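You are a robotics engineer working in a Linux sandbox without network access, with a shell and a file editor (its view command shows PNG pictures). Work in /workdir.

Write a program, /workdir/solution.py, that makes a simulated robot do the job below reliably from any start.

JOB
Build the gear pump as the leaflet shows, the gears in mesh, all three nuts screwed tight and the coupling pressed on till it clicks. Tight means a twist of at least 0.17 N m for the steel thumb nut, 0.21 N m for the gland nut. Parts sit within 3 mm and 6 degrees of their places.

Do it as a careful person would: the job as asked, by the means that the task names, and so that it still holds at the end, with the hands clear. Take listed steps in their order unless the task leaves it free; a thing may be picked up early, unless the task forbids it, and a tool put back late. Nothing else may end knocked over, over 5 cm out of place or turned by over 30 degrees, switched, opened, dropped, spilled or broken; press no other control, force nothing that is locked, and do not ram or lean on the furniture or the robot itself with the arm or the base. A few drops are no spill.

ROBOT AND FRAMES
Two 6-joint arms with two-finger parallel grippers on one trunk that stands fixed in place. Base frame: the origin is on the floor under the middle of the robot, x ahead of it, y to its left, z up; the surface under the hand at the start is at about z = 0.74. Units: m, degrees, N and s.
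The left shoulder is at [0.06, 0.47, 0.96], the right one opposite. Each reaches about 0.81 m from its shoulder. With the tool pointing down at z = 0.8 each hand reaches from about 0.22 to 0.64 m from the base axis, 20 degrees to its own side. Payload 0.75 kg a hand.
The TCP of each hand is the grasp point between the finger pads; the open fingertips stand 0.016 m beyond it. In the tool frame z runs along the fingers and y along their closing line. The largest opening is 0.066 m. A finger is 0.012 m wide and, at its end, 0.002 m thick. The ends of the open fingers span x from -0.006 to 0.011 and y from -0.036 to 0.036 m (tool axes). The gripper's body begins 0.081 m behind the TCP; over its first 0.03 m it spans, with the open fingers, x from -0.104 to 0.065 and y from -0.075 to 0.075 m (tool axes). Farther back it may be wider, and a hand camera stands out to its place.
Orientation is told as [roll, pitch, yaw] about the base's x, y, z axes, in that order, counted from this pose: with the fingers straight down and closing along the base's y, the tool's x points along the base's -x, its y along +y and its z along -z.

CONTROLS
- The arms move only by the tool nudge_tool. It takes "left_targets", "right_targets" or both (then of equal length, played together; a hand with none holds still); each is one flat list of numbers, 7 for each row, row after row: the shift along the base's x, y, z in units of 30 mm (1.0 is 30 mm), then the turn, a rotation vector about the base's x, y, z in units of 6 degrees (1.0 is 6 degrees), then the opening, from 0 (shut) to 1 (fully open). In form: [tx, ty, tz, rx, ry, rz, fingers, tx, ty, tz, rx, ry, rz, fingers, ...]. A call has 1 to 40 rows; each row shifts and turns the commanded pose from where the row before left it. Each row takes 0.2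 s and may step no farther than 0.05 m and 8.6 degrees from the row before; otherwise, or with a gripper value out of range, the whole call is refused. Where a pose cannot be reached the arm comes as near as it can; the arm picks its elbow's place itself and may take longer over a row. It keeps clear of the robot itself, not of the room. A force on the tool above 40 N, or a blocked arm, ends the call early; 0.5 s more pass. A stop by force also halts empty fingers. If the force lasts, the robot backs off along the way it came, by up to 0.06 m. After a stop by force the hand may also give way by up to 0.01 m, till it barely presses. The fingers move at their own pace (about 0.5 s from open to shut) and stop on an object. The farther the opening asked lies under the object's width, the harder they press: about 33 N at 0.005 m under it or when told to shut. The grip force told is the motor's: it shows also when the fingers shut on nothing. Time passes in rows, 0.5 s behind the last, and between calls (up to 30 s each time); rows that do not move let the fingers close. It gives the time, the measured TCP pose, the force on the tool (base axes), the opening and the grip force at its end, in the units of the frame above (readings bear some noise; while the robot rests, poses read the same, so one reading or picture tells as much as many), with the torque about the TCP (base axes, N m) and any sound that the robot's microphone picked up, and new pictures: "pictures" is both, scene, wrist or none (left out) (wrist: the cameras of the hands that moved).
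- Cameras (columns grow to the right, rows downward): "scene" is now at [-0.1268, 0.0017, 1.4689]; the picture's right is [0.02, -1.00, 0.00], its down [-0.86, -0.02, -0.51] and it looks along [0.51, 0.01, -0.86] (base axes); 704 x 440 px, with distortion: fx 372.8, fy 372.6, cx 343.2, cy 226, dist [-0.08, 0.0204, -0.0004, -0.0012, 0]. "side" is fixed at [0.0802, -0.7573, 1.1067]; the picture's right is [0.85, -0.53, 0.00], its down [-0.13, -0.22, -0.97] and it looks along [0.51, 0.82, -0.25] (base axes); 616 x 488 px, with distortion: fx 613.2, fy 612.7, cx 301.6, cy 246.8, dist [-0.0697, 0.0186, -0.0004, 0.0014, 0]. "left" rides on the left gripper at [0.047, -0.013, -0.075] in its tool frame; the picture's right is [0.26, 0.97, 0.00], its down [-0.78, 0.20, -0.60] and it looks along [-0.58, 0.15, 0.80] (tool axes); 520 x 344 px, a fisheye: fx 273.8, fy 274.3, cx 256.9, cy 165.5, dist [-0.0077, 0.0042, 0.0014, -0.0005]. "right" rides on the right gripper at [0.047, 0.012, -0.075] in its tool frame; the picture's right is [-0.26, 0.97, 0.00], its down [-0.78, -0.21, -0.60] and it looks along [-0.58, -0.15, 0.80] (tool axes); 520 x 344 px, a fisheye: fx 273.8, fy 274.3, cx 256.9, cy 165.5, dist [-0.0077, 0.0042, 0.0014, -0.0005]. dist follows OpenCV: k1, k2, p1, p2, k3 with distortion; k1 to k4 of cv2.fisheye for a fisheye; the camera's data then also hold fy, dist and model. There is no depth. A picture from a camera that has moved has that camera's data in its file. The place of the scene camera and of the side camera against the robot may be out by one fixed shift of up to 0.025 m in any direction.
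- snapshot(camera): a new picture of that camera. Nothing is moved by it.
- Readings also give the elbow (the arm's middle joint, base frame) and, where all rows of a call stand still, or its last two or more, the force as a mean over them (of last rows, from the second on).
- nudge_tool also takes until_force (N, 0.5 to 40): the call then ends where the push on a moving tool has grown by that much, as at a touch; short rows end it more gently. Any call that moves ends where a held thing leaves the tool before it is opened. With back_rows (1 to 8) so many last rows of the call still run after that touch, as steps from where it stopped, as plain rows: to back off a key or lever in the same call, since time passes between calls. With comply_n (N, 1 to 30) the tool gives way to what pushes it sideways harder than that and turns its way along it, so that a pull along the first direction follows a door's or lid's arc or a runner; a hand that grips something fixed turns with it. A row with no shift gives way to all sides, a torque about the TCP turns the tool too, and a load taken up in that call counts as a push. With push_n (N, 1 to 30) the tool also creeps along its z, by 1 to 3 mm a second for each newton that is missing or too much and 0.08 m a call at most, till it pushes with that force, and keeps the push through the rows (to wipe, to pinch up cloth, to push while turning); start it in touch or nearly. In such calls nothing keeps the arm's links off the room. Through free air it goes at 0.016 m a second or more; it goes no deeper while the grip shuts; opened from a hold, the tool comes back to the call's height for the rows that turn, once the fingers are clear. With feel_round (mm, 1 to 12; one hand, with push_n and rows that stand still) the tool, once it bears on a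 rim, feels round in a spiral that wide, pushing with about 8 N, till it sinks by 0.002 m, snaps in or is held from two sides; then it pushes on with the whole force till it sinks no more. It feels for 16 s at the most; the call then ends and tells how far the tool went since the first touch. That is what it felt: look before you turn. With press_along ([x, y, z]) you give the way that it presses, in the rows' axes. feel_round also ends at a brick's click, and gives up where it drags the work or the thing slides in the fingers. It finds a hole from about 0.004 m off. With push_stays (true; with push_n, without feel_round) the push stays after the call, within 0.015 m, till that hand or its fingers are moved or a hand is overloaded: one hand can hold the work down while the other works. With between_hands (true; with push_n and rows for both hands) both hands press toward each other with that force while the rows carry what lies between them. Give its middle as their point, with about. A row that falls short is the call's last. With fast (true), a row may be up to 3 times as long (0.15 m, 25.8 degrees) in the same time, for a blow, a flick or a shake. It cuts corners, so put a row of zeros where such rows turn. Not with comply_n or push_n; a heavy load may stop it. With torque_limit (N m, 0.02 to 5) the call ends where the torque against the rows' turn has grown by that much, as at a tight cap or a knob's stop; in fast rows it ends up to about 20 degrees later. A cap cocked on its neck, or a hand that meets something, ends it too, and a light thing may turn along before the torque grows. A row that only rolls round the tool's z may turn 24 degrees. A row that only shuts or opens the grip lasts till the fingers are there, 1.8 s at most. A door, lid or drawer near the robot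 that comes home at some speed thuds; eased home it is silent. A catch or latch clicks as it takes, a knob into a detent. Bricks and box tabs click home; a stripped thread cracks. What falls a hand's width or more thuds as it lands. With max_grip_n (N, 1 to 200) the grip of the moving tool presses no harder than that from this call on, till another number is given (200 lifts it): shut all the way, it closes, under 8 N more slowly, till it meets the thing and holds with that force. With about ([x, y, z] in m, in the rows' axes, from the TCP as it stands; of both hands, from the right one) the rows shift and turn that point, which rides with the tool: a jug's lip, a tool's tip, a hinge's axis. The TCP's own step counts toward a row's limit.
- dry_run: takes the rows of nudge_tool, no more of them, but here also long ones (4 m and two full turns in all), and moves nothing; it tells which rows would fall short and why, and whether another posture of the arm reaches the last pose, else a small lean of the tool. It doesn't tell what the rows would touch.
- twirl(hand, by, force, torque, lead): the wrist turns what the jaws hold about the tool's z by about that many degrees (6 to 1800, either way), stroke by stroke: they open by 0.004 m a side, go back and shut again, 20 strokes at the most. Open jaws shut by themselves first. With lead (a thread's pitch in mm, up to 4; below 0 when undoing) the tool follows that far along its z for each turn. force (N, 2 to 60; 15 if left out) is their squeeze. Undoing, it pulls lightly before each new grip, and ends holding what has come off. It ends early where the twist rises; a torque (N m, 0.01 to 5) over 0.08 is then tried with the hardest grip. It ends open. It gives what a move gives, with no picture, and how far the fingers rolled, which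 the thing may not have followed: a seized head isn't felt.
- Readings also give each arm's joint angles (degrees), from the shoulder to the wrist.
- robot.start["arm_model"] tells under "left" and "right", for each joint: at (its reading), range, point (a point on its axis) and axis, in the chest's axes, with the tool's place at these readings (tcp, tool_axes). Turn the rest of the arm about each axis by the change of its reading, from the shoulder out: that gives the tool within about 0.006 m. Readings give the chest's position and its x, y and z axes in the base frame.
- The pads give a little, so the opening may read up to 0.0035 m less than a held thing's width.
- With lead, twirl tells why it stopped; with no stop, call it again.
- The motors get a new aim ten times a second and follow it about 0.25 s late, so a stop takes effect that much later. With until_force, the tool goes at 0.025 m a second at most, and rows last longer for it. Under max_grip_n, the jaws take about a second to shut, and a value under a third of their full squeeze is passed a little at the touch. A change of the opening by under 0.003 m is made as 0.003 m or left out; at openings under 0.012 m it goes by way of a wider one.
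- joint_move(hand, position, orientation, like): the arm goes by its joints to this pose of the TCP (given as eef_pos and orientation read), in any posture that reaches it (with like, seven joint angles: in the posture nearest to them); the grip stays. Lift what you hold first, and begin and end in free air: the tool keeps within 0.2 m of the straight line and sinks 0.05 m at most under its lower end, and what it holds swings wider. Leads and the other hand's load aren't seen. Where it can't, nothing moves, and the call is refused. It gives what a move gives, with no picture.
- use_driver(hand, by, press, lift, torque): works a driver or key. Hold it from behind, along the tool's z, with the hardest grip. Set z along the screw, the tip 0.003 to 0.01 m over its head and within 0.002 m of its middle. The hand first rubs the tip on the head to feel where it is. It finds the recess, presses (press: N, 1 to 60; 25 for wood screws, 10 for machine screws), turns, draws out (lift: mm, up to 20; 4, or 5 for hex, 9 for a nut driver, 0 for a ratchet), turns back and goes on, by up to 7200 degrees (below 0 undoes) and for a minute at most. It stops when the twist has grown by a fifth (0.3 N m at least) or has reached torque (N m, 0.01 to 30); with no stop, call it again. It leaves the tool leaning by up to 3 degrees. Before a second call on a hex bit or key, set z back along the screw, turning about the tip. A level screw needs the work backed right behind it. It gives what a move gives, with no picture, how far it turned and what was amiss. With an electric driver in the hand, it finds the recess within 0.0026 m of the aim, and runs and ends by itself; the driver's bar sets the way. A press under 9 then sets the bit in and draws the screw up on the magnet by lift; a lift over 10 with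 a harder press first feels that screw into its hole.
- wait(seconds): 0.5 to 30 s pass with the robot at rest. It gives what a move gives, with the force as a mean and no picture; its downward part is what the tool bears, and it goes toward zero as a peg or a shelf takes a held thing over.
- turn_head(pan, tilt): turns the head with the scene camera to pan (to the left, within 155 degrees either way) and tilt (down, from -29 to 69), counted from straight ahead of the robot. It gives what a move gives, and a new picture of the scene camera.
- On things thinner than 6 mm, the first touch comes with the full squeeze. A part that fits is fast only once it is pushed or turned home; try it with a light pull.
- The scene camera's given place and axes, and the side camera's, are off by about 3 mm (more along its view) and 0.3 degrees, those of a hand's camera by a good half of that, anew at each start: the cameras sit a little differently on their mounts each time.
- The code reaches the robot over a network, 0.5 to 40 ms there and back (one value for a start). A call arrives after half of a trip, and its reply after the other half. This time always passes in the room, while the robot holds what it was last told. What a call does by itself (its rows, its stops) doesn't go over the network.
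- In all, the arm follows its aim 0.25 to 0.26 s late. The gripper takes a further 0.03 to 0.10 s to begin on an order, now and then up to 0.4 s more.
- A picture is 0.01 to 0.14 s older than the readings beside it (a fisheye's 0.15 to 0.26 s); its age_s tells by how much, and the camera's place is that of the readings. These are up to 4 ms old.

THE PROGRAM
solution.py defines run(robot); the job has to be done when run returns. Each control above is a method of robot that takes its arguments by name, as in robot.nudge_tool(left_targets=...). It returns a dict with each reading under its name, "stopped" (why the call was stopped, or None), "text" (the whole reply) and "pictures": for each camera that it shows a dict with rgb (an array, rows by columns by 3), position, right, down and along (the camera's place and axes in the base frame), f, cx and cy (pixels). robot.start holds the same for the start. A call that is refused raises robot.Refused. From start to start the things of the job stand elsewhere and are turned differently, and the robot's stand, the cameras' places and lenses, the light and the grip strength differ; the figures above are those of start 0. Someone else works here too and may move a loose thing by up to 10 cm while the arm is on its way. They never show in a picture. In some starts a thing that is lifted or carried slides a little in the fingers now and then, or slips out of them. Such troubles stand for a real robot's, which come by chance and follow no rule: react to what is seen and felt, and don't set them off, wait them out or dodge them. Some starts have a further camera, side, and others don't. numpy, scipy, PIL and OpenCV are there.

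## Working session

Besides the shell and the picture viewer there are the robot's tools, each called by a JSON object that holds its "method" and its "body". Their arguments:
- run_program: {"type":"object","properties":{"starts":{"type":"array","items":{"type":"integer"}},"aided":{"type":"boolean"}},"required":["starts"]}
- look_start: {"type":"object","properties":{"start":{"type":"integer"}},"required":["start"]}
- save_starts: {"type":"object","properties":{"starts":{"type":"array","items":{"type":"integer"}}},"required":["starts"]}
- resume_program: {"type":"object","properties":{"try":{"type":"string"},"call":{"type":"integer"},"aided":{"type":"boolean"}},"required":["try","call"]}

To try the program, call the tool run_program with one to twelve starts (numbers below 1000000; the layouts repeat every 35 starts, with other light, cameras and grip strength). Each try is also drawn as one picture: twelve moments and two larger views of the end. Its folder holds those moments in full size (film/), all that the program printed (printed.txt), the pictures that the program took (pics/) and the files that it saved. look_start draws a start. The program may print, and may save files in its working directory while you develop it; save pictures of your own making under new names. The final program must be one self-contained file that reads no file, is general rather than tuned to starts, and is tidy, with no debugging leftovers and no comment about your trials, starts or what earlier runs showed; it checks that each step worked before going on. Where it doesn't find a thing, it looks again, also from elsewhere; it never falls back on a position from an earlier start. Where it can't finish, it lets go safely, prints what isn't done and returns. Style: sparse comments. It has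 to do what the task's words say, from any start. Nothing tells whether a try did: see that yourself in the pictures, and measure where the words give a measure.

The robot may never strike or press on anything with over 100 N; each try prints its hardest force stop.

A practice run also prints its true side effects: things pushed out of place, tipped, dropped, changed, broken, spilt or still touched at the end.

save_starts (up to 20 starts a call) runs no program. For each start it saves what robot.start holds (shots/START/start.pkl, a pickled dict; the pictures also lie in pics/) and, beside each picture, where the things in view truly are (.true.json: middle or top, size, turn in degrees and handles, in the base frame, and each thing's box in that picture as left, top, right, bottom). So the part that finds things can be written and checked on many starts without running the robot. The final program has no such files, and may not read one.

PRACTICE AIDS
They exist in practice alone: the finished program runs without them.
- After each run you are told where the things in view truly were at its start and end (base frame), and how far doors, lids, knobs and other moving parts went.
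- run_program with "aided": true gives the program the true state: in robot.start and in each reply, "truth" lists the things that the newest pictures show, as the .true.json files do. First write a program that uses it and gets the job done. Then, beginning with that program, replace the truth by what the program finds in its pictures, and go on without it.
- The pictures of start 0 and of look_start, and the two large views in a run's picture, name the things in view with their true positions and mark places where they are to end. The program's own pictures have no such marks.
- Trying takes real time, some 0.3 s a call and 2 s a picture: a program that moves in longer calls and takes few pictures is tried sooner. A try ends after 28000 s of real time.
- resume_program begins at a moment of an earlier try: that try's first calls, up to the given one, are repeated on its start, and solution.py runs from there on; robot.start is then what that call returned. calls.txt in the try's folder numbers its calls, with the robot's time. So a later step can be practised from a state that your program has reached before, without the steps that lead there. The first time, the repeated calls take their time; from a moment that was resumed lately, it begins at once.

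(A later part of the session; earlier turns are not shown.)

```bash
cd /workdir && cat src/f_plan.py src/g_bench.py
```

```text
# ---------------------------------------------------------------- where a hand may go

def pinch(point, heading, lean, ahead=0.5 * MM):
    """Tool pose whose lowest finger corners are level with point and a little short of it."""
    T = leaning(np.zeros(3), heading, lean)
    return shifted(T, point - apply(T, TIP) - ahead * np.array([np.cos(heading), np.sin(heading), 0]))


def viewpoint(arm, target, heading, lean, distance):
    """Tool pose whose camera sees target just ahead of the fingertips."""
    T, eye = leaning(np.zeros(3), heading, lean), arm.lens[:3, 3]
    return shifted(T, target - apply(T, eye + unit(np.array([0.016, 0, 0.016]) - eye) * distance))


class Hand:
    """The hand's hulls at one opening, for telling how near it comes to things."""

    def __init__(self, width):
        hulls = finger_hulls(width) + HAND_HULLS
        self.margins = np.array([0, 0, 2, 2, 2, 2]) * MM
        self.planes = [np.unique(ConvexHull(hull).equations.round(6), axis=0) for hull in hulls]
        self.corners = np.vstack(hulls[2:])

    def clearance(self, pose, cloud):
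        cloud = cloud[cloud[:, 2] > apply(pose, TIP)[2] - MM]
        local = apply(inv(pose), cloud[np.linalg.norm(cloud - apply(pose, [0, 0, -0.06]), axis=1) < 0.16])
        gaps = [(local @ planes[:, :3].T + planes[:, 3]).max(1).min(initial=1.0) for planes in self.planes]
        return min((gaps - self.margins).min(), apply(pose, self.corners)[:, 2].min() - TABLE - 4 * MM)


@functools.lru_cache(maxsize=None)
def hand(width):
    return Hand(width)


def strain(arm, pose):
    """How awkward a pose is for an arm: 0 is easy, infinite is not to be taken."""
    stretch = arm.chain.stretch(pose)
    if stretch > 0.61:
        return np.inf
    q = arm.chain.posture(pose)
    if q is None:
        return np.inf
    elbow, twist, bend, roll = q[2] / DEG, abs(q[3]) / DEG, q[4] / DEG, abs(q[5]) / DEG
    if elbow < 33 or elbow > 150 or twist > 150 or bend < 17 or bend > 115 or roll > 160:
        return np.inf
    return max(0, 62 - elbow) ** 2 / 300 + max(0, 35 - bend) ** 2 / 150 + (twist / 90) ** 2


def best_heading(arm, place, lean, hand, cloud, headings=None):
    """The cost and heading of the best of the poses place(heading, lean)."""
    if headings is None:
        headings = bearing(place(0, lean)[:3, 3] - arm.chain.shoulder) + np.arange(-72, 73, 6) * DEG
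    best = np.inf, None
    for heading in headings:
        pose = place(heading, lean)
        cost = strain(arm, pose)
        if cost < best[0]:
            gap = hand.clearance(pose, cloud) / MM
            cost += np.inf if gap < 1.5 else max(0, 7 - gap) ** 2 / 5
        if cost < best[0]:
            best = cost, heading
    return best


# ---------------------------------------------------------------- the bench

def yaws(gap):
    return [upright([0, 0, 0], a * DEG) for a in np.arange(-90, 90, gap)]


def best_fit(fits):
    return max(fits, key=lambda f: f.count * f.support)


class Thing:
    """Something on the table. Exact things serve to correct the arms; doubt is in mm."""

    tints, spin, exact, loose = (), 0.01, False, False

    def __init__(self, shape, pose=None):
        self.shape, self.pose, self.doubt = shape, pose, 6.0

    def where(self):
        return self.pose


class Bench:
    """Both arms and what is known of the things."""

    def __init__(self, robot):
        self.robot = robot
        self.left, self.right = Arm(robot, "left"), Arm(robot, "right")
        self.jig, self.rack = Thing(JIG), Thing(RACK)
        self.jig.exact = True
        self.things = [self.jig, self.rack]
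        self.board, self.eye_shift = np.zeros((0, 3)), np.zeros(3)

    def other(self, arm):
        return self.left if arm is self.right else self.right

    def placed(self, *but):
        return [(t.shape, t.pose) for t in self.things if t not in but and t.pose is not None]

    def cloud(self, *but):
        return np.vstack([self.board] + [apply(pose, shape.cloud) for shape, pose in self.placed(*but)])

    def screens(self, view, *but):
        around = [(t.shape, t.where()) for t in self.things if t not in but and t.where() is not None]
        return [(shape, pose) for shape, pose in around if np.linalg.norm(pose[:3, 3] - view.pose[:3, 3]) < 0.3]

    def travel(self, arm, goal, hang=0.0):
        """Rises, crosses over everything and comes to rest at or above goal; hang is the load's depth under the tool."""
        self.park(self.other(arm))
        top = max([apply(pose, shape.cloud)[:, 2].max() for shape, pose in self.placed()], default=0)
        self.cross(arm, goal, max(TABLE + 0.15, top + max(hang, 0.015) + 0.03))

    def park(self, arm):
        if not arm.parked:
            self.cross(arm, leaning([0.3, np.sign(arm.chain.shoulder[1]) * 0.42, 1.0], 0, 0), TABLE + 0.17)
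            arm.parked = True

    def cross(self, arm, goal, level):
        def raised(pose):
            pose = shifted(pose, UP * max(0, level - pose[2, 3]))
            while arm.chain.stretch(pose) > 0.594:
                pose = shifted(pose, unit(arm.chain.shoulder - pose[:3, 3]) * [1, 1, 0] * 0.002)
            return pose

        arm.parked = False
        if arm.pose[2, 3] < level - 0.01:
            arm.line(raised(arm.pose), 0.025)
        if arm.lost:
            arm.jump(arm.q)
        start, end = arm.q, arm.chain.posture(raised(goal))
        if end is None:
            raise Trouble(f"the {arm.side} arm can't reach a pose")
        way = [arm.chain.true(start + (end - start) * t) for t in np.linspace(0, 1, 6)]
        n = int(sum(max(np.linalg.norm(d[:3]) / 0.028, np.linalg.norm(d[3:]) / (6 * DEG))
                    for d in (unstep(inv(a) @ b) for a, b in zip(way, way[1:])))) + 2
        t = np.arange(1, n + 1) / n
        arm.follow([raised(arm.chain.true(start + (end - start) * s)) for s in (t + 3 * t ** 2 - 2 * t ** 3) / 2])
        if arm.weight < HEAVY:
            arm.jump(arm.q)

    def overlook(self, arm, point, turn=0.0, lean=15.0, distance=0.19):
        """A picture of point from above; turn and lean are in degrees."""
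        heading = bearing(point - arm.chain.shoulder) + turn * DEG
        self.travel(arm, viewpoint(arm, point, heading, lean * DEG, distance))
        return arm.look()

    def scenes(self):
        """Pictures of the scene camera with the arms out of its way."""
        self.park(self.left)
        self.park(self.right)
        for pan, tilt in ((0, 48), (15, 56), (-15, 42)):
            view = View(self.robot.turn_head(pan=pan, tilt=tilt)["pictures"]["scene"])
            view.pose = shifted(view.pose, self.eye_shift)
            yield view

    def find_fixtures(self):
        for view in self.scenes():
            guess = Survey(view).search(JIG, ["blue"], yaws(6))[0][1]
            found = best_fit(fit(view, guess @ upright([0, 0, 0], a), spread(5, 5, 15, 0.3, 0.3, 4), [(JIG, HERE)],
                                 search=4, reach=3) for a in (0, np.pi))
            if found.support < 0.5:
                continue
            sunk = UP * (TABLE - found.pose[2, 3])
            self.eye_shift, view.pose = self.eye_shift + sunk, shifted(view.pose, sunk)
            self.jig.pose = upright(found.pose[:3, 3] + sunk, yaw_of(found.pose))
            sight = Survey(view)
            score, guess = sight.search(RACK, ["grey", "brass"], yaws(4), self.placed())[0]
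            if score > 0.2:
                pose = fit(view, guess, spread(4, 4, 0.5, 0.2, 0.2, 3), [(RACK, HERE)], search=3, reach=2).pose
                gears = sight.grid[sight.outline(RACK, pose, sight.grid[0, 0], sight.seen.shape, 8) & (sight.share["brass"] > 0.5)]
                flipped = ((gears - pose[:2, 3]) @ pose[:2, 1]).sum() < 0
                self.rack.pose = upright([*pose[:2, 3], TABLE], yaw_of(pose) + np.pi * flipped)
                return sight
        raise Trouble("the jig and the rack aren't seen")

    def see_jig(self, arm, view):
        """Corrects the arm's errors by a picture of the jig and of what sits on it."""
        place, exact = self.jig.pose, [t for t in self.things if t.exact]
        things, screens = [(t.shape, inv(place) @ t.pose) for t in exact], self.screens(view, *exact)
        doubt = arm.chain.doubt(arm.q, place)[1]
        cov = 4 * doubt + spread(0.5, 0.5, 0.5, 0.2, 0.2, 0.2)
        if np.trace(doubt[:3, :3]) > (4 * MM) ** 2:
            blue = Survey(view).search(JIG, ["blue"], [upright([0, 0, 0], yaw_of(place))], near=place[:3, 3], reach=0.09)
            found = best_fit(fit(view, guess, cov, things, screens, 55, 8, 6) for guess in (place, blue[0][1]))
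        else:
            found = fit(view, place, cov, things, screens, 8, 2)
        found = fit(view, found.pose, spread(5, 5, 5, 2, 2, 2), things, screens, reach=3)
        if found.support < 0.55 or found.count < 20:
            return False
        arm.chain.learn(arm.q, place, found)
        arm.pose = arm.chain.true(arm.q)
        view.pose = arm.pose @ arm.lens
        return True

    def calibrate(self, arm):
        side, seen = np.sign(arm.chain.shoulder[1]), 0
        for turn, lean, distance in ((0, 8, 0.22), (30, 14, 0.2), (-32, 20, 0.19), (0, -8, 0.2), (0, 30, 0.17)) * 2:
            seen += self.see_jig(arm, self.overlook(arm, apply(self.jig.pose, UP * 0.03), side * turn, lean, distance))
            if seen == 5:
                return
        raise Trouble(f"the {arm.side} hand's camera doesn't see the jig")

    def spot(self, view, thing, guesses=None, least=0.45):
        """Finds a standing thing anew in a hand's picture."""
        search = int(min(2.5 * thing.doubt * MM * view.focal[0] / np.linalg.norm(thing.pose[:3, 3] - view.pose[:3, 3]), 36))
        cov = spread(thing.doubt, thing.doubt, 0.7, 0.2, 0.2, thing.spin * min(thing.doubt, 3))
        found = best_fit(fit(view, guess, cov, [(thing.shape, HERE)], self.screens(view, thing), search, 4)
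                         for guess in guesses or [thing.pose])
        if found.support < least or found.count < 12:
            return False
        thing.pose, thing.doubt = found.pose, 1.0
        return True

    def survey(self, sight, parts):
        """Finds loose parts by their colour and outline."""
        known = self.placed(*parts)
        for part in sorted(parts, key=lambda p: -len(p.shape.cloud)):
            pose = part.pick_out(sight, known)
            if pose is None or part.pose is None or np.linalg.norm(pose[:3, 3] - part.pose[:3, 3]) > 0.012:
                part.pose, part.doubt = pose, 6.0
            if pose is not None:
                known.append((part.shape, pose))

    def refresh(self):
        self.survey(Survey(next(self.scenes())), [t for t in self.things if t.loose])

    def seek(self, part):
        """Looks for a part with the scene camera, then with each hand from above."""
        for view in self.scenes():
            self.survey(Survey(view), [t for t in self.things if t.loose])
            if part.pose is not None:
                return
        for arm, x, y in ((self.left, 0.6, 0.15), (self.left, 0.6, 0.36), (self.left, 0.4, 0.15),
                          (self.right, 0.6, -0.1), (self.right, 0.4, -0.15)):
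            self.survey(Survey(self.overlook(arm, np.array([x, y, TABLE]), 0, 5, 0.3)), [part])
            if part.pose is not None:
                return
        raise Trouble(f"the {part.name} isn't seen")

    def free_spots(self, part, gap):
        """Places on the table's bare middle that lie at least gap from everything else."""
        grid = np.mgrid[0.3:0.6:0.015, -0.36:0.36:0.015].reshape(2, -1).T
        return grid[cKDTree(self.cloud(part)[:, :2]).query(grid)[0] > gap]
```

```bash
cd /workdir && cat src/h_handling.py
```

```text
# ---------------------------------------------------------------- handling a part

class Mouth:
    """Where a point of a held part is to go in; offsets in mm are along the way in, across it and up."""

    def __init__(self, part, place, way=None):
        self.part, self.arm, self.place = part, part.arm, place
        self.target = apply(place, np.multiply(part.lead, MM))
        out = rot(UP * (bearing(self.target - self.arm.chain.shoulder) if way is None else way))[:, 0]
        self.axes = np.array([out, np.cross(UP, out), UP])
        self.tilt = self.axes[1] * part.tilt * DEG

    def at(self, *offset, tilt=1.0, yaw=0.0):
        pose = turned(turned(self.place, self.target, UP * yaw), self.target, self.tilt * tilt)
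        return shifted(pose, np.array(offset) @ self.axes * MM) @ inv(self.part.held)

    def miss(self):
        return self.axes @ (apply(self.part.where(), np.multiply(self.part.lead, MM)) - self.target) / MM

    def rake(self, side):
        """Lands short of the mouth and draws the part over it till it drops in."""
        arm, short, dip = self.arm, self.part.short, self.part.dip
        arm.line(self.at(-short - 0.7, side, 4), 0.003)
        aside = side - 0.5 * (self.miss()[1] - side)
        arm.follow([self.at(-short + 0.1 * k, aside, 4 - 1.75 * k) for k in range(1, 5)], free=False)
        for _ in range(int((short + 6) / 1.5)):
            x, y, z = self.miss()
            if z < -dip or x > 2.5:
                break
            arm.slide(np.array([1.5, 0.5 * (side - y), -0.4]) @ self.axes * MM, 0.0004)
        x, y, z = self.miss()
        if -2.5 < z < -0.8:
            arm.follow([self.at(x, y, z - k) for k in (3, 4, 5)], free=False)
        return self.miss()[2] < -1.5

    def hanging(self, offset, shoulder):
        """The pose at offset, pitched so that the shoulder, which can't lift a heavy part out here, stays put."""
        chain, pose, point = self.arm.chain, self.at(*offset), self.target + np.array(offset) @ self.axes * MM
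        angles = [chain.solve(turned(pose, point, self.axes[1] * t * DEG), self.arm.q, chain.true) for t in (0, 1)]
        if angles[0] is None or angles[1] is None:
            return pose
        pitch = np.clip((shoulder - angles[0][1]) / (angles[1][1] - angles[0][1]), -3, 3)
        return turned(pose, point, self.axes[1] * pitch * DEG)

    def peck(self, tries=16):
        """Sets the part down again and again, each time where the mouth is likeliest to be."""
        arm, grid, bias = self.arm, np.mgrid[-4:4.1:0.2, -4:4.1:0.2], np.zeros(2)
        odds = sum(share * np.exp(-(grid ** 2).sum(0) / 2 / s ** 2) / s ** 2 for share, s in ((0.8, 0.7), (0.2, 1.8)))
        rest = arm.chain.solve(self.at(-0.5, 0, 1), arm.q, arm.chain.true)[1]
        for _ in range(tries):
            aim = grid.reshape(2, -1)[:, ndimage.gaussian_filter(odds, 4, mode="constant").argmax()] + bias
            shoulder = max(arm.q[1], rest)
            for up in (4, 7, 10):
                miss = self.miss()
                way = [*miss[:2], max(miss[2], 2)], [*(miss[:2] + aim) / 2, up], [*aim, up]
                arm.follow([self.hanging(offset, shoulder) for offset in way], free=False)
                if self.miss()[2] > 1.5:
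                    break
            shoulder = max(arm.q[1], rest)
            arm.follow([self.hanging([*aim, z], shoulder) for z in np.linspace(self.miss()[2], -6, 6)[1:]], free=False)
            miss = self.miss()
            if -2.5 < miss[2] < -1 or miss[2] > 1.2:
                arm.follow([self.hanging([*miss[:2], z], shoulder) for z in (-7, -9)], free=False)
                miss = self.miss()
            if miss[2] < -2.5:
                return True
            odds *= 1 - 0.85 / (1 + np.exp((np.hypot(grid[0] - miss[0], grid[1] - miss[1]) - 1.2) / 0.15))
            bias += 0.4 * (aim - bias - miss[:2])
        return False

    def sink(self, depth, stride=6.0):
        """Sets the part upright and lowers it by up to depth; says how deep it got."""
        x, y, z = self.miss()
        if self.part.tilt:
            self.arm.follow([self.at(x * t, y * t, max(z - 4 + 3 * t, -depth - 1), tilt=t)
                             for t in np.linspace(1, 0, 6)[1:]], free=False)
        z = self.miss()[2]
        for level in np.linspace(z, -depth, max(1, int(np.ceil((depth + z) / stride)) + 1))[1:]:
            x, y, z = self.miss()
            if z > level + stride + 4.5:
                break
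            self.arm.line(self.at(0.7 * x, 0.7 * y, level, tilt=0), 0.002, free=False)
        return -self.miss()[2]


class Part(Thing):
    """A round part. In mm: the jaws span width, their tips stand grip over its foot, and it is led in by its point
    lead, which lands short of the mouth; drop is from there to its seat, of which it is lowered by depth."""

    lead, tilt, short, dip = (0, 0, 0), 0.0, 2.5, 1.0
    handle, period, gap, play, loose = (0, 0), None, 7.0, 2.5, True

    def __init__(self, bench, arm, seat):
        super().__init__(self.shape)
        self.bench, self.arm, self.seat = bench, arm, bench.jig.pose @ frame(np.multiply(seat, MM))
        self.held = self.carrier = self.heading = self.lean = None
        bench.things.append(self)

    def where(self):
        return self.pose if self.held is None else self.carrier.pose @ self.held

    def grasp(self, pose, heading, lean):
        return pinch(apply(pose, np.array([*self.handle, self.grip]) * MM), heading, lean)

    def pick_out(self, sight, known):
        found = sight.search(self.shape, self.tints, [HERE], known)
        if self.pose is not None:
            found.sort(key=lambda f: -f[0] * (1 + (np.linalg.norm(f[1][:3, 3] - self.pose[:3, 3]) < 0.012)))
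        return found[0][1] if found[0][0] > 0.15 else None

    def takes(self, arm, pose, lean, cloud, headings=None):
        return best_heading(arm, lambda h, a: self.grasp(pose, h, a), lean, hand((self.width + 12) * MM), cloud, headings)

    def puts(self, lean, cloud):
        """Costs and headings for the hand at the seat, cheapest first."""
        low, found = shifted(self.seat, UP * max(0, self.drop - self.depth) * MM), []
        for heading in bearing(low[:3, 3] - self.arm.chain.shoulder) + np.arange(-56, 57, 4) * DEG:
            cost = best_heading(self.arm, lambda h, a: self.grasp(low, h, a), lean,
                                hand((self.width + self.gap) * MM), cloud, [heading])[0]
            if cost < np.inf:
                over = self.grasp(shifted(self.seat, UP * self.drop * MM), heading, lean - self.tilt * DEG)
                found.append((cost + strain(self.arm, over), heading))
        return sorted(f for f in found if f[0] < np.inf)

    def plan(self, pose):
        """The cost, the lean and the two headings for taking the part from pose to its seat."""
        cloud, best = self.bench.cloud(self), (np.inf, None, None, None)
        for lean in np.multiply(self.leans, DEG):
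            for put, heading in self.puts(lean, cloud)[:8 if self.period else 1]:
                headings = None
                if self.period:
                    headings = heading + wrap(yaw_of(pose) - yaw_of(self.seat), self.period) + np.arange(-3, 5) * self.period
                cost, take = self.takes(self.arm, pose, lean, cloud, headings) if put < best[0] else (np.inf, None)
                best = min(best, (put + 0.5 * cost, lean, take, heading), key=lambda b: b[0])
        return best

    def fetch(self):
        if self.pose is None:
            self.bench.seek(self)
        if self.loose and self.plan(self.pose)[0] == np.inf:
            self.relay()
        cost, self.lean, take, self.heading = self.plan(self.pose)
        if cost == np.inf:
            raise Trouble(f"the {self.name} can't be reached")
        self.take(self.arm, take, self.lean)
        self.lift()

    def relay(self):
        """Stands the part where its own arm can take it."""
        bench = self.bench
        bench.refresh()
        if self.pose is None:
            raise Trouble(f"the {self.name} isn't seen")
        cloud, spots = bench.cloud(self), bench.free_spots(self, 0.045)
        for arm in (bench.other(self.arm), self.arm):
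            far = np.max([np.linalg.norm(spots - a.chain.shoulder[:2], axis=1) for a in (arm, self.arm)], 0)
            for lean in np.array([35, 40, 25, 45]) * DEG:
                cost, take = self.takes(arm, self.pose, lean, cloud)
                for spot in spots[np.argsort(np.abs(far - 0.55))[:12]] if cost < np.inf else ():
                    place = upright([*spot, TABLE])
                    cost, put = self.takes(arm, place, lean, cloud)
                    if cost < np.inf and self.plan(place)[0] < np.inf:
                        self.take(arm, take, lean)
                        self.lift()
                        return self.put_down(spot, put, lean)
        raise Trouble(f"the {self.name} can't be reached")

    def sight(self, view):
        if not self.bench.spot(view, self):
            self.pose = None
            raise Trouble(f"the {self.name} isn't where it was")

    def take(self, arm, heading, lean, opening=16.0):
        bench, turn = self.bench, heading - yaw_of(self.pose)

        def over(height, back=0.0):
            pose = self.grasp(self.pose, yaw_of(self.pose) + turn, lean)
            return shifted(pose, UP * height - pose[:3, 2] * back)

        self.carrier, arm.opening = arm, min((self.width + opening) * MM, arm.OPEN)
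        bench.travel(arm, over(0, 0.03))
        arm.line(over(0.028, 0.035), 0.02)
        view = arm.look()
        self.sight(view)
        for thing in bench.things:
            if thing.loose and thing.pose is not None and 0 < np.linalg.norm(thing.pose[:3, 3] - self.pose[:3, 3]) < 0.07:
                bench.spot(view, thing)
        if hand((self.width + 12) * MM).clearance(over(0), bench.cloud(self)) < 0:
            raise Trouble(f"something stands too near the {self.name}")
        arm.line(over(0.03))
        arm.line(over(0.016), 0.005)
        self.sight(arm.look())
        arm.descend(over(0))
        if arm.pose[2, 3] > over(1.5 * MM)[2, 3]:
            arm.descend(over(0), pace=0.002)
        bench.spot(arm.look(), self)
        arm.shut(self.width * MM)
        self.note_grip()
        self.pose = None

    def note_grip(self):
        self.held = self.centred(inv(self.carrier.pose) @ self.pose)

    def centred(self, held):
        """The jaws centre a round part and set it parallel to themselves."""
        pivot = frame(UP * (self.grip + 4) * MM)
        T = held @ pivot
        return frame(T[:3, 3] * [1, 0, 1], rot(np.cross(T[:3, 2], unit(T[:3, 2] * [1, 0, 1]))) @ T[:3, :3]) @ inv(pivot)

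    def lift(self):
        self.carrier.carry(self.weight, apply(self.held, UP * 0.008))
        self.carrier.rise(0.02)
        self.carrier.rise(0.03, 0.015)
        self.review(self.carrier.look())

    def review(self, view):
        """Measures how the part sits in the fingers, in which it may have slid."""
        arm, pivot = self.carrier, frame(np.array([*self.handle, self.grip + 4]) * MM)
        guess, things, screens = self.where() @ pivot, [(self.shape, inv(pivot))], self.bench.screens(view, self)
        axes = np.kron(np.eye(2), guess[:3, :3].T @ rot(UP * heading_of(arm.pose)))
        near, far = (fit(view, guess, axes @ spread(*sigma, self.spin) @ axes.T, things, screens, *search)
                     for sigma, search in (((0.5, 0.3, 0.5, 1, 5), (4, 3)), ((3, 0.3, 4, 1, 8), (22, 5))))
        found = far if far.support > near.support + 0.1 else near
        if found.support > 0.35:
            self.held = self.centred(inv(arm.pose) @ found.pose @ inv(pivot))

    def travel(self, goal):
        self.bench.travel(self.carrier, goal, self.carrier.pose[2, 3] - self.where()[2, 3])

    def put_down(self, spot, heading, lean):
        arm = self.carrier
        place = upright([*spot, TABLE], yaw_of(leaning([0, 0, 0], heading, lean) @ self.held))
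        self.travel(place @ inv(self.held))
        arm.line(shifted(place, UP * 0.025) @ inv(self.held))
        self.review(arm.look())
        arm.line(shifted(place, UP * 0.01) @ inv(self.held), 0.005)
        arm.descend(shifted(place, UP * -1.5 * MM) @ inv(self.held), pace=0.003)
        self.release(upright([*self.where()[:2, 3], TABLE], yaw_of(self.where())), 12.0)
        self.doubt = 3.0

    def release(self, pose, gap):
        arm, self.held, self.pose = self.carrier, None, pose
        arm.open((self.width + gap) * MM)
        arm.carry(0)
        arm.rise(0.016, 0.004)
        arm.rise(0.012, 0.012, 0.025)

    def mouth(self, attempt=0):
        yaw = yaw_of(leaning([0, 0, 0], self.heading, self.lean) @ self.held)
        return Mouth(self, upright(self.seat[:3, 3] + UP * self.drop * MM, yaw), self.heading if self.tilt else None)

    def hover(self, mouth, *offset, pace=0.004):
        self.arm.line(mouth.at(*offset), pace)
        view = self.arm.look()
        self.bench.see_jig(self.arm, view)
        self.review(view)

    def insert(self):
        """Brings the held part into its mouth."""
        self.travel(self.mouth().at(-3, 0, 45))
        self.hover(self.mouth(), -3, 0, 28, pace=0.012)
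        for attempt, side in enumerate((0, 0, 0.9, -0.9, 1.8, -1.8)):
            mouth = self.mouth(attempt)
            self.arm.line(mouth.at(-self.short - 1, side, 18), 0.005)
            self.hover(mouth, -self.short - 1, side, 10)
            if mouth.rake(side) and mouth.sink(self.depth) > self.enough:
                return mouth
            self.arm.rise(max(0, 8 - mouth.miss()[2]) * MM, 0.003)
        raise Trouble(f"the {self.name} doesn't go on")

    def put_on(self):
        self.insert()
        self.release(upright(self.seat[:3, 3], yaw_of(self.where())), self.gap)

    def height(self, view, most=16.0):
        """How far the part stands over its seat, in mm, or None where it isn't seen there."""
        screens, yaw = self.bench.screens(view, self), yaw_of(self.seat if self.pose is None else self.pose)
        found = max((fit(view, upright(self.seat[:3, 3] + UP * z * MM, yaw), spread(0.6, 0.6, 1, 0.6, 0.6, 2 * self.spin),
                         [(self.shape, HERE)], screens, reach=2.5) for z in np.arange(0, most, 1.5)),
                    key=lambda f: f.support * f.count / (f.count + 10))
        if found.support < 0.4 or found.count < 8:
            return None
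        self.pose = found.pose
        return (found.pose[2, 3] - self.seat[2, 3]) / MM

    def seated(self):
        """Whether the camera shows the part in its seat; None if it doesn't show it."""
        for turn in (None, 15, -20):
            view = self.arm.look() if turn is None else self.bench.overlook(self.arm, self.seat[:3, 3], turn, 28, 0.17)
            self.bench.see_jig(self.arm, view)
            height = self.height(view)
            if height is not None and height < self.play:
                return True
        return None if height is None else False

    def finish(self):
        self.pose, self.loose = upright(self.seat[:3, 3], yaw_of(self.pose)), False

    def mount(self):
        """Fetches the part and puts it on, till it is found in its seat."""
        for _ in range(7):
            try:
                if self.held is None:
                    self.fetch()
                elif self.carrier is not self.arm:
                    self.set_aside()
                    continue
                self.put_on()
                if self.seated() is not False:
                    return self.finish()
            except Slipped as trouble:
                print(f"{self.name}: {trouble}")
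                at_seat = self.held is not None and np.linalg.norm((self.where() - self.seat)[:2, 3]) < 0.02
                self.release(None if self.held is not None else self.pose, 14.0)
                if at_seat and self.seated():
                    return self.finish()
            except Trouble as trouble:
                print(f"{self.name}: {trouble}")
        raise Trouble(f"the {self.name} couldn't be put on")

    def set_aside(self):
        arm, cloud, spots = self.carrier, self.bench.cloud(self), self.bench.free_spots(self, 0.045)
        lean = np.arccos(-(inv(self.held))[2, 2])
        for spot in spots[np.argsort(np.linalg.norm(spots - self.where()[:2, 3], axis=1))[::5]]:
            cost, heading = self.takes(arm, upright([*spot, TABLE]), lean, cloud)
            if cost < np.inf:
                return self.put_down(spot, heading, lean)
        raise Trouble(f"there's no room for the {self.name}")
```

```bash
cd /workdir && cat src/i_parts.py src/j_job.py
```

```text
# ---------------------------------------------------------------- the parts

class Bush(Part):
    name, shape, tints, width, grip, weight, leans = "bush", BUSH, ["black"], 15.3, 6, 0.05, (42,)
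    drop, depth, enough, tilt, short, dip = 14, 4.5, 2.5, 8, 3.5, 2.5

    def height(self, view, most=16.0):
        """A seated bush darkens its bore and leaves the face round it bright."""
        def shade(radius):
            ring = apply(self.seat, np.c_[circle(0, 0, radius), np.full(40, self.drop)] * MM)
            hidden = np.any([shape.hides(apply(inv(pose), view.pose[:3, 3]), apply(inv(pose), ring))
                             for shape, pose in self.bench.screens(view, self)], 0)
            uv = view.pixels(ring)
            return view.sample(view.rgb, uv).mean(1)[view.is_free(uv) & ~hidden]

        inside, outside = shade(5.8), shade(10.0)
        if min(len(inside), len(outside)) < 25:
            return None
        if np.percentile(inside, 80) < 0.45 * np.median(outside) < np.percentile(outside, 8):
            self.pose = self.seat
            return 0.0
        return super().height(view, most)


class Racked(Part):
    """A part that waits in the rack."""

    tilt, short, loose, width, gap = 4, 2.0, False, 8.0, 6.0

    def __init__(self, bench, arm, seat, slot):
        super().__init__(bench, arm, seat)
        self.slot = frame(np.multiply(slot, MM))
        self.pose = bench.rack.pose @ self.slot

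    def sight(self, view):
        self.bench.spot(view, self)


class Pin(Racked):
    name, shape, grip, weight, leans = "dowel pin", PIN, 18, 0.15, (34, 38, 42)
    drop, depth, enough, play = 14, 13, 7, 3.0


class Gear(Racked):
    weight, leans, spin = 0.8, (34, 38, 42, 45), 1.5
    lead, drop, depth, enough = (0, 0, 11), 17, 19, 11

    def find_teeth(self, view):
        return self.bench.spot(view, self, [self.pose @ upright([0, 0, 0], a * DEG) for a in (0, 9, 18, 27)])


class DriveGear(Gear):
    name, shape, grip = "drive gear", DRIVE, 32


class IdlerGear(Gear):
    name, shape, grip, period = "idler gear", IDLER, 31, 36 * DEG

    def mount(self):
        drive = next(t for t in self.bench.things if isinstance(t, DriveGear))
        self.seat = upright(self.seat[:3, 3], 2 * yaw_of(self.bench.jig.pose) + 18 * DEG - yaw_of(drive.pose))
        super().mount()

    def mouth(self, attempt=0):
        """Turns a tooth toward a gap of the drive gear, and later beside that."""
        yaw = yaw_of(super().mouth().place)
        yaw += wrap(yaw_of(self.seat) - yaw, self.period) + (0, 0, 7, -7, 14, -14)[attempt] * DEG
        return Mouth(self, upright(self.seat[:3, 3] + UP * self.drop * MM, yaw), self.heading)


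class Plate(Part):
    """A heavy part, taken by one of its grasps: a handle and a heading against the part's yaw."""

    tints, spin, lean_at, reach = ["grey"], 1.0, 45 * DEG, 0.565

    def pick_out(self, sight, known):
        """The plates share their outline; their edges tell which is which, and which way round."""
        kinds = [t.shape for t in self.bench.things if t.loose and isinstance(t, Plate)]
        for score, guess in sight.search(CASE, self.tints, yaws(6), known)[:2]:
            found, shape = max(((fit(sight.view, guess @ upright([0, 0, 0], a), spread(3, 3, 0.5, 0.2, 0.2, 4), [(shape, HERE)],
                                     search=2, reach=2), shape) for shape in kinds for a in (0, np.pi)), key=lambda f: f[0].support)
            if score > 0.15 and shape is self.shape and found.support > 0.5:
                return upright([*found.pose[:2, 3], TABLE], yaw_of(found.pose))
        return None

    def tool(self, grasp, pose):
        handle, turn = grasp
        return pinch(apply(pose, np.array([*handle, self.grip]) * MM), yaw_of(pose) + turn * DEG, self.lean_at)

    def room(self, grasp, pose, cloud):
        tool = self.tool(grasp, pose)
        return strain(self.arm, tool) < np.inf and hand((self.width + self.opening) * MM).clearance(tool, cloud) > 2 * MM

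    def liftable(self, pose, cloud):
        out = self.tool(self.grasps[0], pose)[:3, 3] - self.arm.chain.shoulder
        return np.linalg.norm(out[:2]) < self.reach and self.room(self.grasps[0], pose, cloud)

    def fetch(self):
        bench = self.bench
        bench.refresh()
        for _ in range(3):
            if self.pose is None:
                bench.seek(self)
            view = bench.overlook(self.arm, self.pose[:3, 3])
            if not bench.spot(view, self, [self.pose, self.pose @ upright([0, 0, 0], np.pi)]):
                self.pose = None
                continue
            for thing in bench.things:
                if thing.loose and thing.pose is not None and 0 < np.linalg.norm(thing.pose[:3, 3] - self.pose[:3, 3]) < 0.16:
                    bench.spot(view, thing)
            if self.liftable(self.pose, bench.cloud(self)):
                self.take_by(self.grasps[0])
                return self.lift()
            self.drag(*self.way_in())
        raise Trouble(f"the {self.name} can't be lifted")

    def way_in(self):
        """The shortest clear way over the table to a pose from which the part can be lifted."""
        cloud, start, yaw = self.bench.cloud(self), self.pose[:3, 3], yaw_of(self.pose)
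        tree, rim = cKDTree(cloud[:, :2]), self.shape.cloud[np.abs(self.shape.cloud[:, 2] - 5 * MM) < 3.5 * MM]
        least = min(6 * MM, tree.query(apply(self.pose, rim)[:, :2])[0].min() - MM)
        usable = [grasp for grasp in self.grasps if self.room(grasp, self.pose, cloud)]
        goals = [(np.linalg.norm(spot - start[:2]) + 0.05 * abs(turn), spot, turn)
                 for spot in self.bench.free_spots(self, 0.035) for turn in np.arange(-60, 61, 15) * DEG]
        for _, spot, turn in sorted(goals, key=lambda g: g[0]) if usable else ():
            shift = np.r_[spot, TABLE] - start
            way = [upright(start + shift * t, yaw + turn * t)
                   for t in np.linspace(0, 1, int(np.linalg.norm(shift) / 0.006 + abs(turn) / (4 * DEG)) + 2)[1:]]
            inside = shifted(way[-1], 0.012 * unit((way[-1][:3, 3] - self.arm.chain.shoulder) * [1, 1, 0]))
            if (self.liftable(inside, cloud) and self.liftable(way[-1], cloud)
                    and all(tree.query(apply(pose, rim)[:, :2])[0].min() > least for pose in way)):
                for grasp in usable:
                    if all(self.room(grasp, pose, cloud) for pose in way[::-3]):
                        return grasp, way
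        raise Trouble(f"there's no way to draw the {self.name} nearer")

    def take_by(self, grasp):
        self.handle, turn = grasp
        self.take(self.arm, yaw_of(self.pose) + turn * DEG, self.lean_at, self.opening)

    def drag(self, grasp, way):
        arm = self.arm
        self.take_by(grasp)
        arm.carry(0.6 * self.weight, apply(self.held, UP * 0.008))
        for k in range(0, len(way), 6):
            arm.follow([pose @ inv(self.held) for pose in way[k:k + 6]], free=False)
        self.release(upright([*self.where()[:2, 3], TABLE], yaw_of(self.where())), self.opening - 4)
        self.doubt = 3.0

    def note_grip(self):
        self.doubt = 2.0
        self.bench.spot(self.arm.look(), self)
        self.held = inv(self.arm.pose) @ self.pose

    def centred(self, held):
        return held

    def mouth(self, attempt=0):
        return Mouth(self, shifted(self.seat, UP * self.drop * MM))

    def put_on(self):
        self.insert()
        self.release(self.seat, self.gap)

    def finish(self):
        self.pose, self.loose, self.exact = self.seat, False, True


class Case(Plate):
    name, shape, width, grip, weight, opening, gap = "gear case", CASE, 42.0, 2.5, 4.5, 16.0, 10.0
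    grasps = [((0, y), turn) for turn in (0, 180) for y in (-46, 46)]
    lead, drop, short = (0, -STUD[1], 0), 38, 4.0

    def insert(self):
        """Hooks the near end on its stud, then swings the far end over the other."""
        arm, mouth = self.arm, self.mouth()
        mouth.tilt = self.seat[:3, 0] * 4 * DEG
        self.travel(mouth.at(-7, 0, 45))
        self.hover(mouth, -7, 0, 28, pace=0.015)
        self.hover(mouth, -5.6, 0, 16, pace=0.006)
        if not (mouth.rake(0) and mouth.miss()[2] < -2.5 or mouth.peck()):
            raise Trouble("the case doesn't find the near stud")

        def far_end():
            relative = inv(mouth.place) @ self.where()
            return apply(relative, np.multiply(self.lead, -MM))[2] / MM, yaw_of(relative)

        x, y, _ = mouth.miss()
        arm.follow([mouth.at(x, y, -6, tilt=t) for t in np.linspace(1, -0.25, 7)[1:]], free=False)
        for swing in (1, -1, 2, -2, 3, -3):
            if far_end()[0] > -2.5:
                arm.follow([mouth.at(x, y, -6, tilt=-0.25, yaw=a) for a in np.linspace(far_end()[1], swing * DEG, 6)[1:]], free=False)
        if far_end()[0] > -2.5:
            raise Trouble("the case doesn't find the far stud")
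        for z in (-12, -20, -30, -40):
            arm.line(mouth.at(*mouth.miss()[:2], z, tilt=0, yaw=far_end()[1]), 0.002, free=False)


class Cover(Plate):
    name, shape, width, grip, weight, opening, gap = "cover", COVER, 22.0, 12, 5.5, 18.0, 8.0
    grasps = [(BORE, turn) for turn in (45, 35, 60, 75, 90, 110, 135, -45, -90, -135)]
    lead, drop = (*BORE, 0), 54

    def insert(self):
        """The drive shaft gives way to a rake, so the cover is set down on it straight."""
        mouth = self.mouth()
        self.bench.travel(self.arm, mouth.at(-6, 0, 33), 0.048)
        self.hover(mouth, -4, 0, 20, pace=0.006)
        self.hover(mouth, -3, 0, 9)
        if not mouth.peck():
            raise Trouble("the cover doesn't find the shaft")
        for z in (-9, -16, -23, -29, -34, -39, -44, -50, -56):
            self.arm.line(mouth.at(*0.7 * mouth.miss()[:2], z), 0.002, free=False)


class Seal(Part):
    name, shape, tints, width, grip, weight, leans = "seal", SEAL, ["green"], 14.5, 5.5, 0.05, (38,)
    drop, depth, enough, gap, play = 35, 32, 20, 9.0, 3.0


class Nut(Part):
    """A nut that is stood on its thread and then turned down stroke by stroke."""

    gap = 8.0

    def sweep(self):
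        """The widest range of headings through which the hand can turn the nut."""
        arm, cloud = self.arm, self.bench.cloud(self)
        headings = bearing(self.seat[:3, 3] - arm.chain.shoulder) + np.arange(-55, 56, 5) * DEG

        def clear(heading, height):
            tool = self.grasp(shifted(self.seat, UP * height * MM), heading, self.lean)
            q = arm.chain.posture(tool)
            return (q is not None and q[2] > 44 * DEG and q[4] > 20 * DEG
                    and hand((self.width + self.gap) * MM).clearance(tool, cloud) > 1.5 * MM)

        labels, n = ndimage.label([clear(h, 0) and clear(h, self.thread) for h in headings])
        if not n:
            raise Trouble(f"there's no room to turn the {self.name}")
        return headings[labels == 1 + np.bincount(labels)[1:].argmax()][[-1, 0]]

    def finish(self):
        arm, self.loose, self.lean = self.arm, False, self.leans[0] * DEG
        first, last = self.sweep()
        height, free, tight = np.clip((self.pose[2, 3] - self.seat[2, 3]) / MM, 0, self.thread + 1), [], []
        advance = self.pitch * (first - last) / (2 * np.pi)

        def arc(start, end, z0, z1):
            return [self.grasp(shifted(self.seat, UP * (z0 + (z1 - z0) * t) * MM), start + (end - start) * t, self.lean)
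                    for t in np.linspace(0, 1, int(abs(end - start) / (7.8 * DEG)) + 2)[1:]]

        def approach():
            arm.open((self.width + self.gap) * MM)
            tool = self.grasp(shifted(self.seat, UP * height * MM), first, self.lean)
            self.bench.travel(arm, tool)
            arm.line(shifted(tool, UP * 0.02), 0.01)
            arm.line(tool, 0.004)

        approach()
        for stroke in range(int(self.thread / advance * 1.5) + 16):
            try:
                arm.shut(self.width * MM)
                arm.follow(arc(heading_of(arm.pose), last, height - 0.3, height - 1), free=False)
                twist = arm.twist - np.median(free or [0.08])
                stuck = twist > 0.12 and height < 1.5
                if stuck:
                    tight.append(twist)
                else:
                    free.append(arm.twist)
                    height = max(0, height - advance)
                arm.open((self.width + self.gap) * MM)
                if stroke % 4 == 3 or stuck:
                    seen = self.height(arm.look(), self.thread + 3)
                    height = height if seen is None else max(0, seen)
                if len(tight) >= 5 and np.sort(tight)[-3] > self.torque + 0.03 or len(tight) >= 12:
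                    break
                arm.follow(arc(last, first, height, height))
                if stroke % 4 == 3:
                    arm.jump(arm.q)
            except Trouble as trouble:
                print(f"{self.name}: {trouble}")
                approach()
        arm.rise(0.012, 0.008, 0.025)
        if max(tight, default=0) < self.torque:
            raise Trouble(f"the {self.name} isn't tight")
        super().finish()


class ThumbNut(Nut):
    name, shape, tints, width, grip, weight = "thumb nut", NUT, ["grey"], 22.0, 7, 0.5
    drop, depth, enough, thread, play, pitch, torque = 12, 7, 3, 6, 8.0, 1.0, 0.17

    def __init__(self, bench, arm, seat):
        super().__init__(bench, arm, seat)
        self.leans = (38 if arm is bench.left else 42,)


class GlandNut(Nut):
    name, shape, tints, width, grip, weight, leans = "gland nut", GLAND, ["brass"], 29.8, 9, 0.8, (40,)
    drop, depth, enough, short, thread, play, pitch, torque = 22, 20, 14, 1.5, 4, 6.0, 1.5, 0.21


class Coupling(Part):
    name, shape, tints, width, grip, weight, leans = "coupling", COUPLING, ["orange"], 24.4, 9, 0.2, (40,)
    drop, depth, enough, gap = 13, 4, 1.5, 12.0

    def put_on(self):
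        arm, mouth = self.arm, self.insert()
        arm.clicked = False
        for push in (4, 8, 12, 15, 18, 21, 24, 27):
            arm.push, z = push, mouth.miss()[2]
            arm.follow([mouth.at(0, 0, z - k) for k in (1, 2, 3)], free=False)
            if arm.clicked:
                break
        arm.push = 0.0
        arm.follow([mouth.at(0, 0, mouth.miss()[2])], free=False)
        if not arm.clicked:
            raise Trouble("the coupling doesn't click")
        self.release(upright(self.seat[:3, 3], yaw_of(self.where())), self.gap)


# ---------------------------------------------------------------- the job

class Job:
    """The leaflet's steps, in their order."""

    def __init__(self, robot):
        self.bench, self.todo = Bench(robot), None

    def prepare(self):
        bench, left, right = self.bench, self.bench.left, self.bench.right
        sight = bench.find_fixtures()
        self.todo = [Bush(bench, left, (0, -BORE[1], 28)), Bush(bench, left, (0, BORE[1], 28)),
                     Pin(bench, left, (DOWEL[0], -DOWEL[1], 28), (0, -82.5, 2)),
                     Pin(bench, left, (*DOWEL, 28), (0, -34.5, 2)),
                     Case(bench, right, (0, 0, BODY_TOP)),
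                     DriveGear(bench, left, (*BORE, 30), (0, 79.5, 4)),
                     IdlerGear(bench, left, (0, -BORE[1], 30), (0, 19.5, 4)),
                     Cover(bench, right, (0, 0, CASE_TOP)),
                     ThumbNut(bench, right, (0, -STUD[1], COVER_TOP)), ThumbNut(bench, left, (*STUD, COVER_TOP)),
                     Seal(bench, left, (*BORE, 77)), GlandNut(bench, left, (*BORE, 75)), Coupling(bench, left, (*BORE, 99))]
        bench.survey(sight, [part for part in self.todo if part.loose])
        bench.board = sight.board(bench.placed())
        bench.calibrate(right)
        bench.calibrate(left)
        self.see_rack()

    def see_rack(self):
        bench, racked = self.bench, [part for part in self.todo if isinstance(part, Racked)]
        for turn in (10, 30, -10):
            view = bench.overlook(bench.left, bench.rack.pose[:3, 3], turn, 15, 0.2)
            found = fit(view, bench.rack.pose, spread(6, 6, 0.7, 0.2, 0.2, 2),
                        [(RACK, HERE)] + [(part.shape, part.slot) for part in racked], search=24, tries=5)
            if found.support > 0.35:
                bench.rack.pose = found.pose
                for part in racked:
                    part.pose, part.doubt = found.pose @ part.slot, 1.0
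                if all([part.find_teeth(view) for part in racked if isinstance(part, Gear)]):
                    return
        raise Trouble("the gears aren't seen in the rack")

    def share_out(self, part):
        """Of two like parts, gives the next step the one that is easier to take."""
        for twin in self.todo[1:]:
            if type(twin) is type(part) and part.loose and twin.pose is not None:
                def cost(pose):
                    far = np.linalg.norm(pose[:3, 3] - part.arm.chain.shoulder) - np.linalg.norm(pose[:3, 3] - twin.arm.chain.shoulder)
                    return min(part.plan(pose)[0], 100) + 100 * far

                if part.pose is None or cost(twin.pose) < cost(part.pose):
                    part.pose, part.doubt, twin.pose, twin.doubt = twin.pose, twin.doubt, part.pose, part.doubt

    def build(self):
        if self.todo is None:
            self.prepare()
        while self.todo:
            self.share_out(self.todo[0])
            self.todo[0].mount()
            self.todo.pop(0)

    def leave(self):
        for part in self.todo or ():
            if part.held is not None:
                try:
                    part.set_aside()
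                except Trouble:
                    part.release(None, part.gap)
        self.bench.park(self.bench.left)
        self.bench.park(self.bench.right)


def run(robot):
    job = Job(robot)
    for stage in (job.build, job.leave):
        try:
            stage()
        except (Trouble, robot.Refused) as trouble:
            print(f"stopped: {trouble}")
    if job.todo is None or job.todo:
        print("not done:", ", ".join(part.name for part in job.todo) if job.todo else "the whole pump")
    else:
        print("the pump is built")
```

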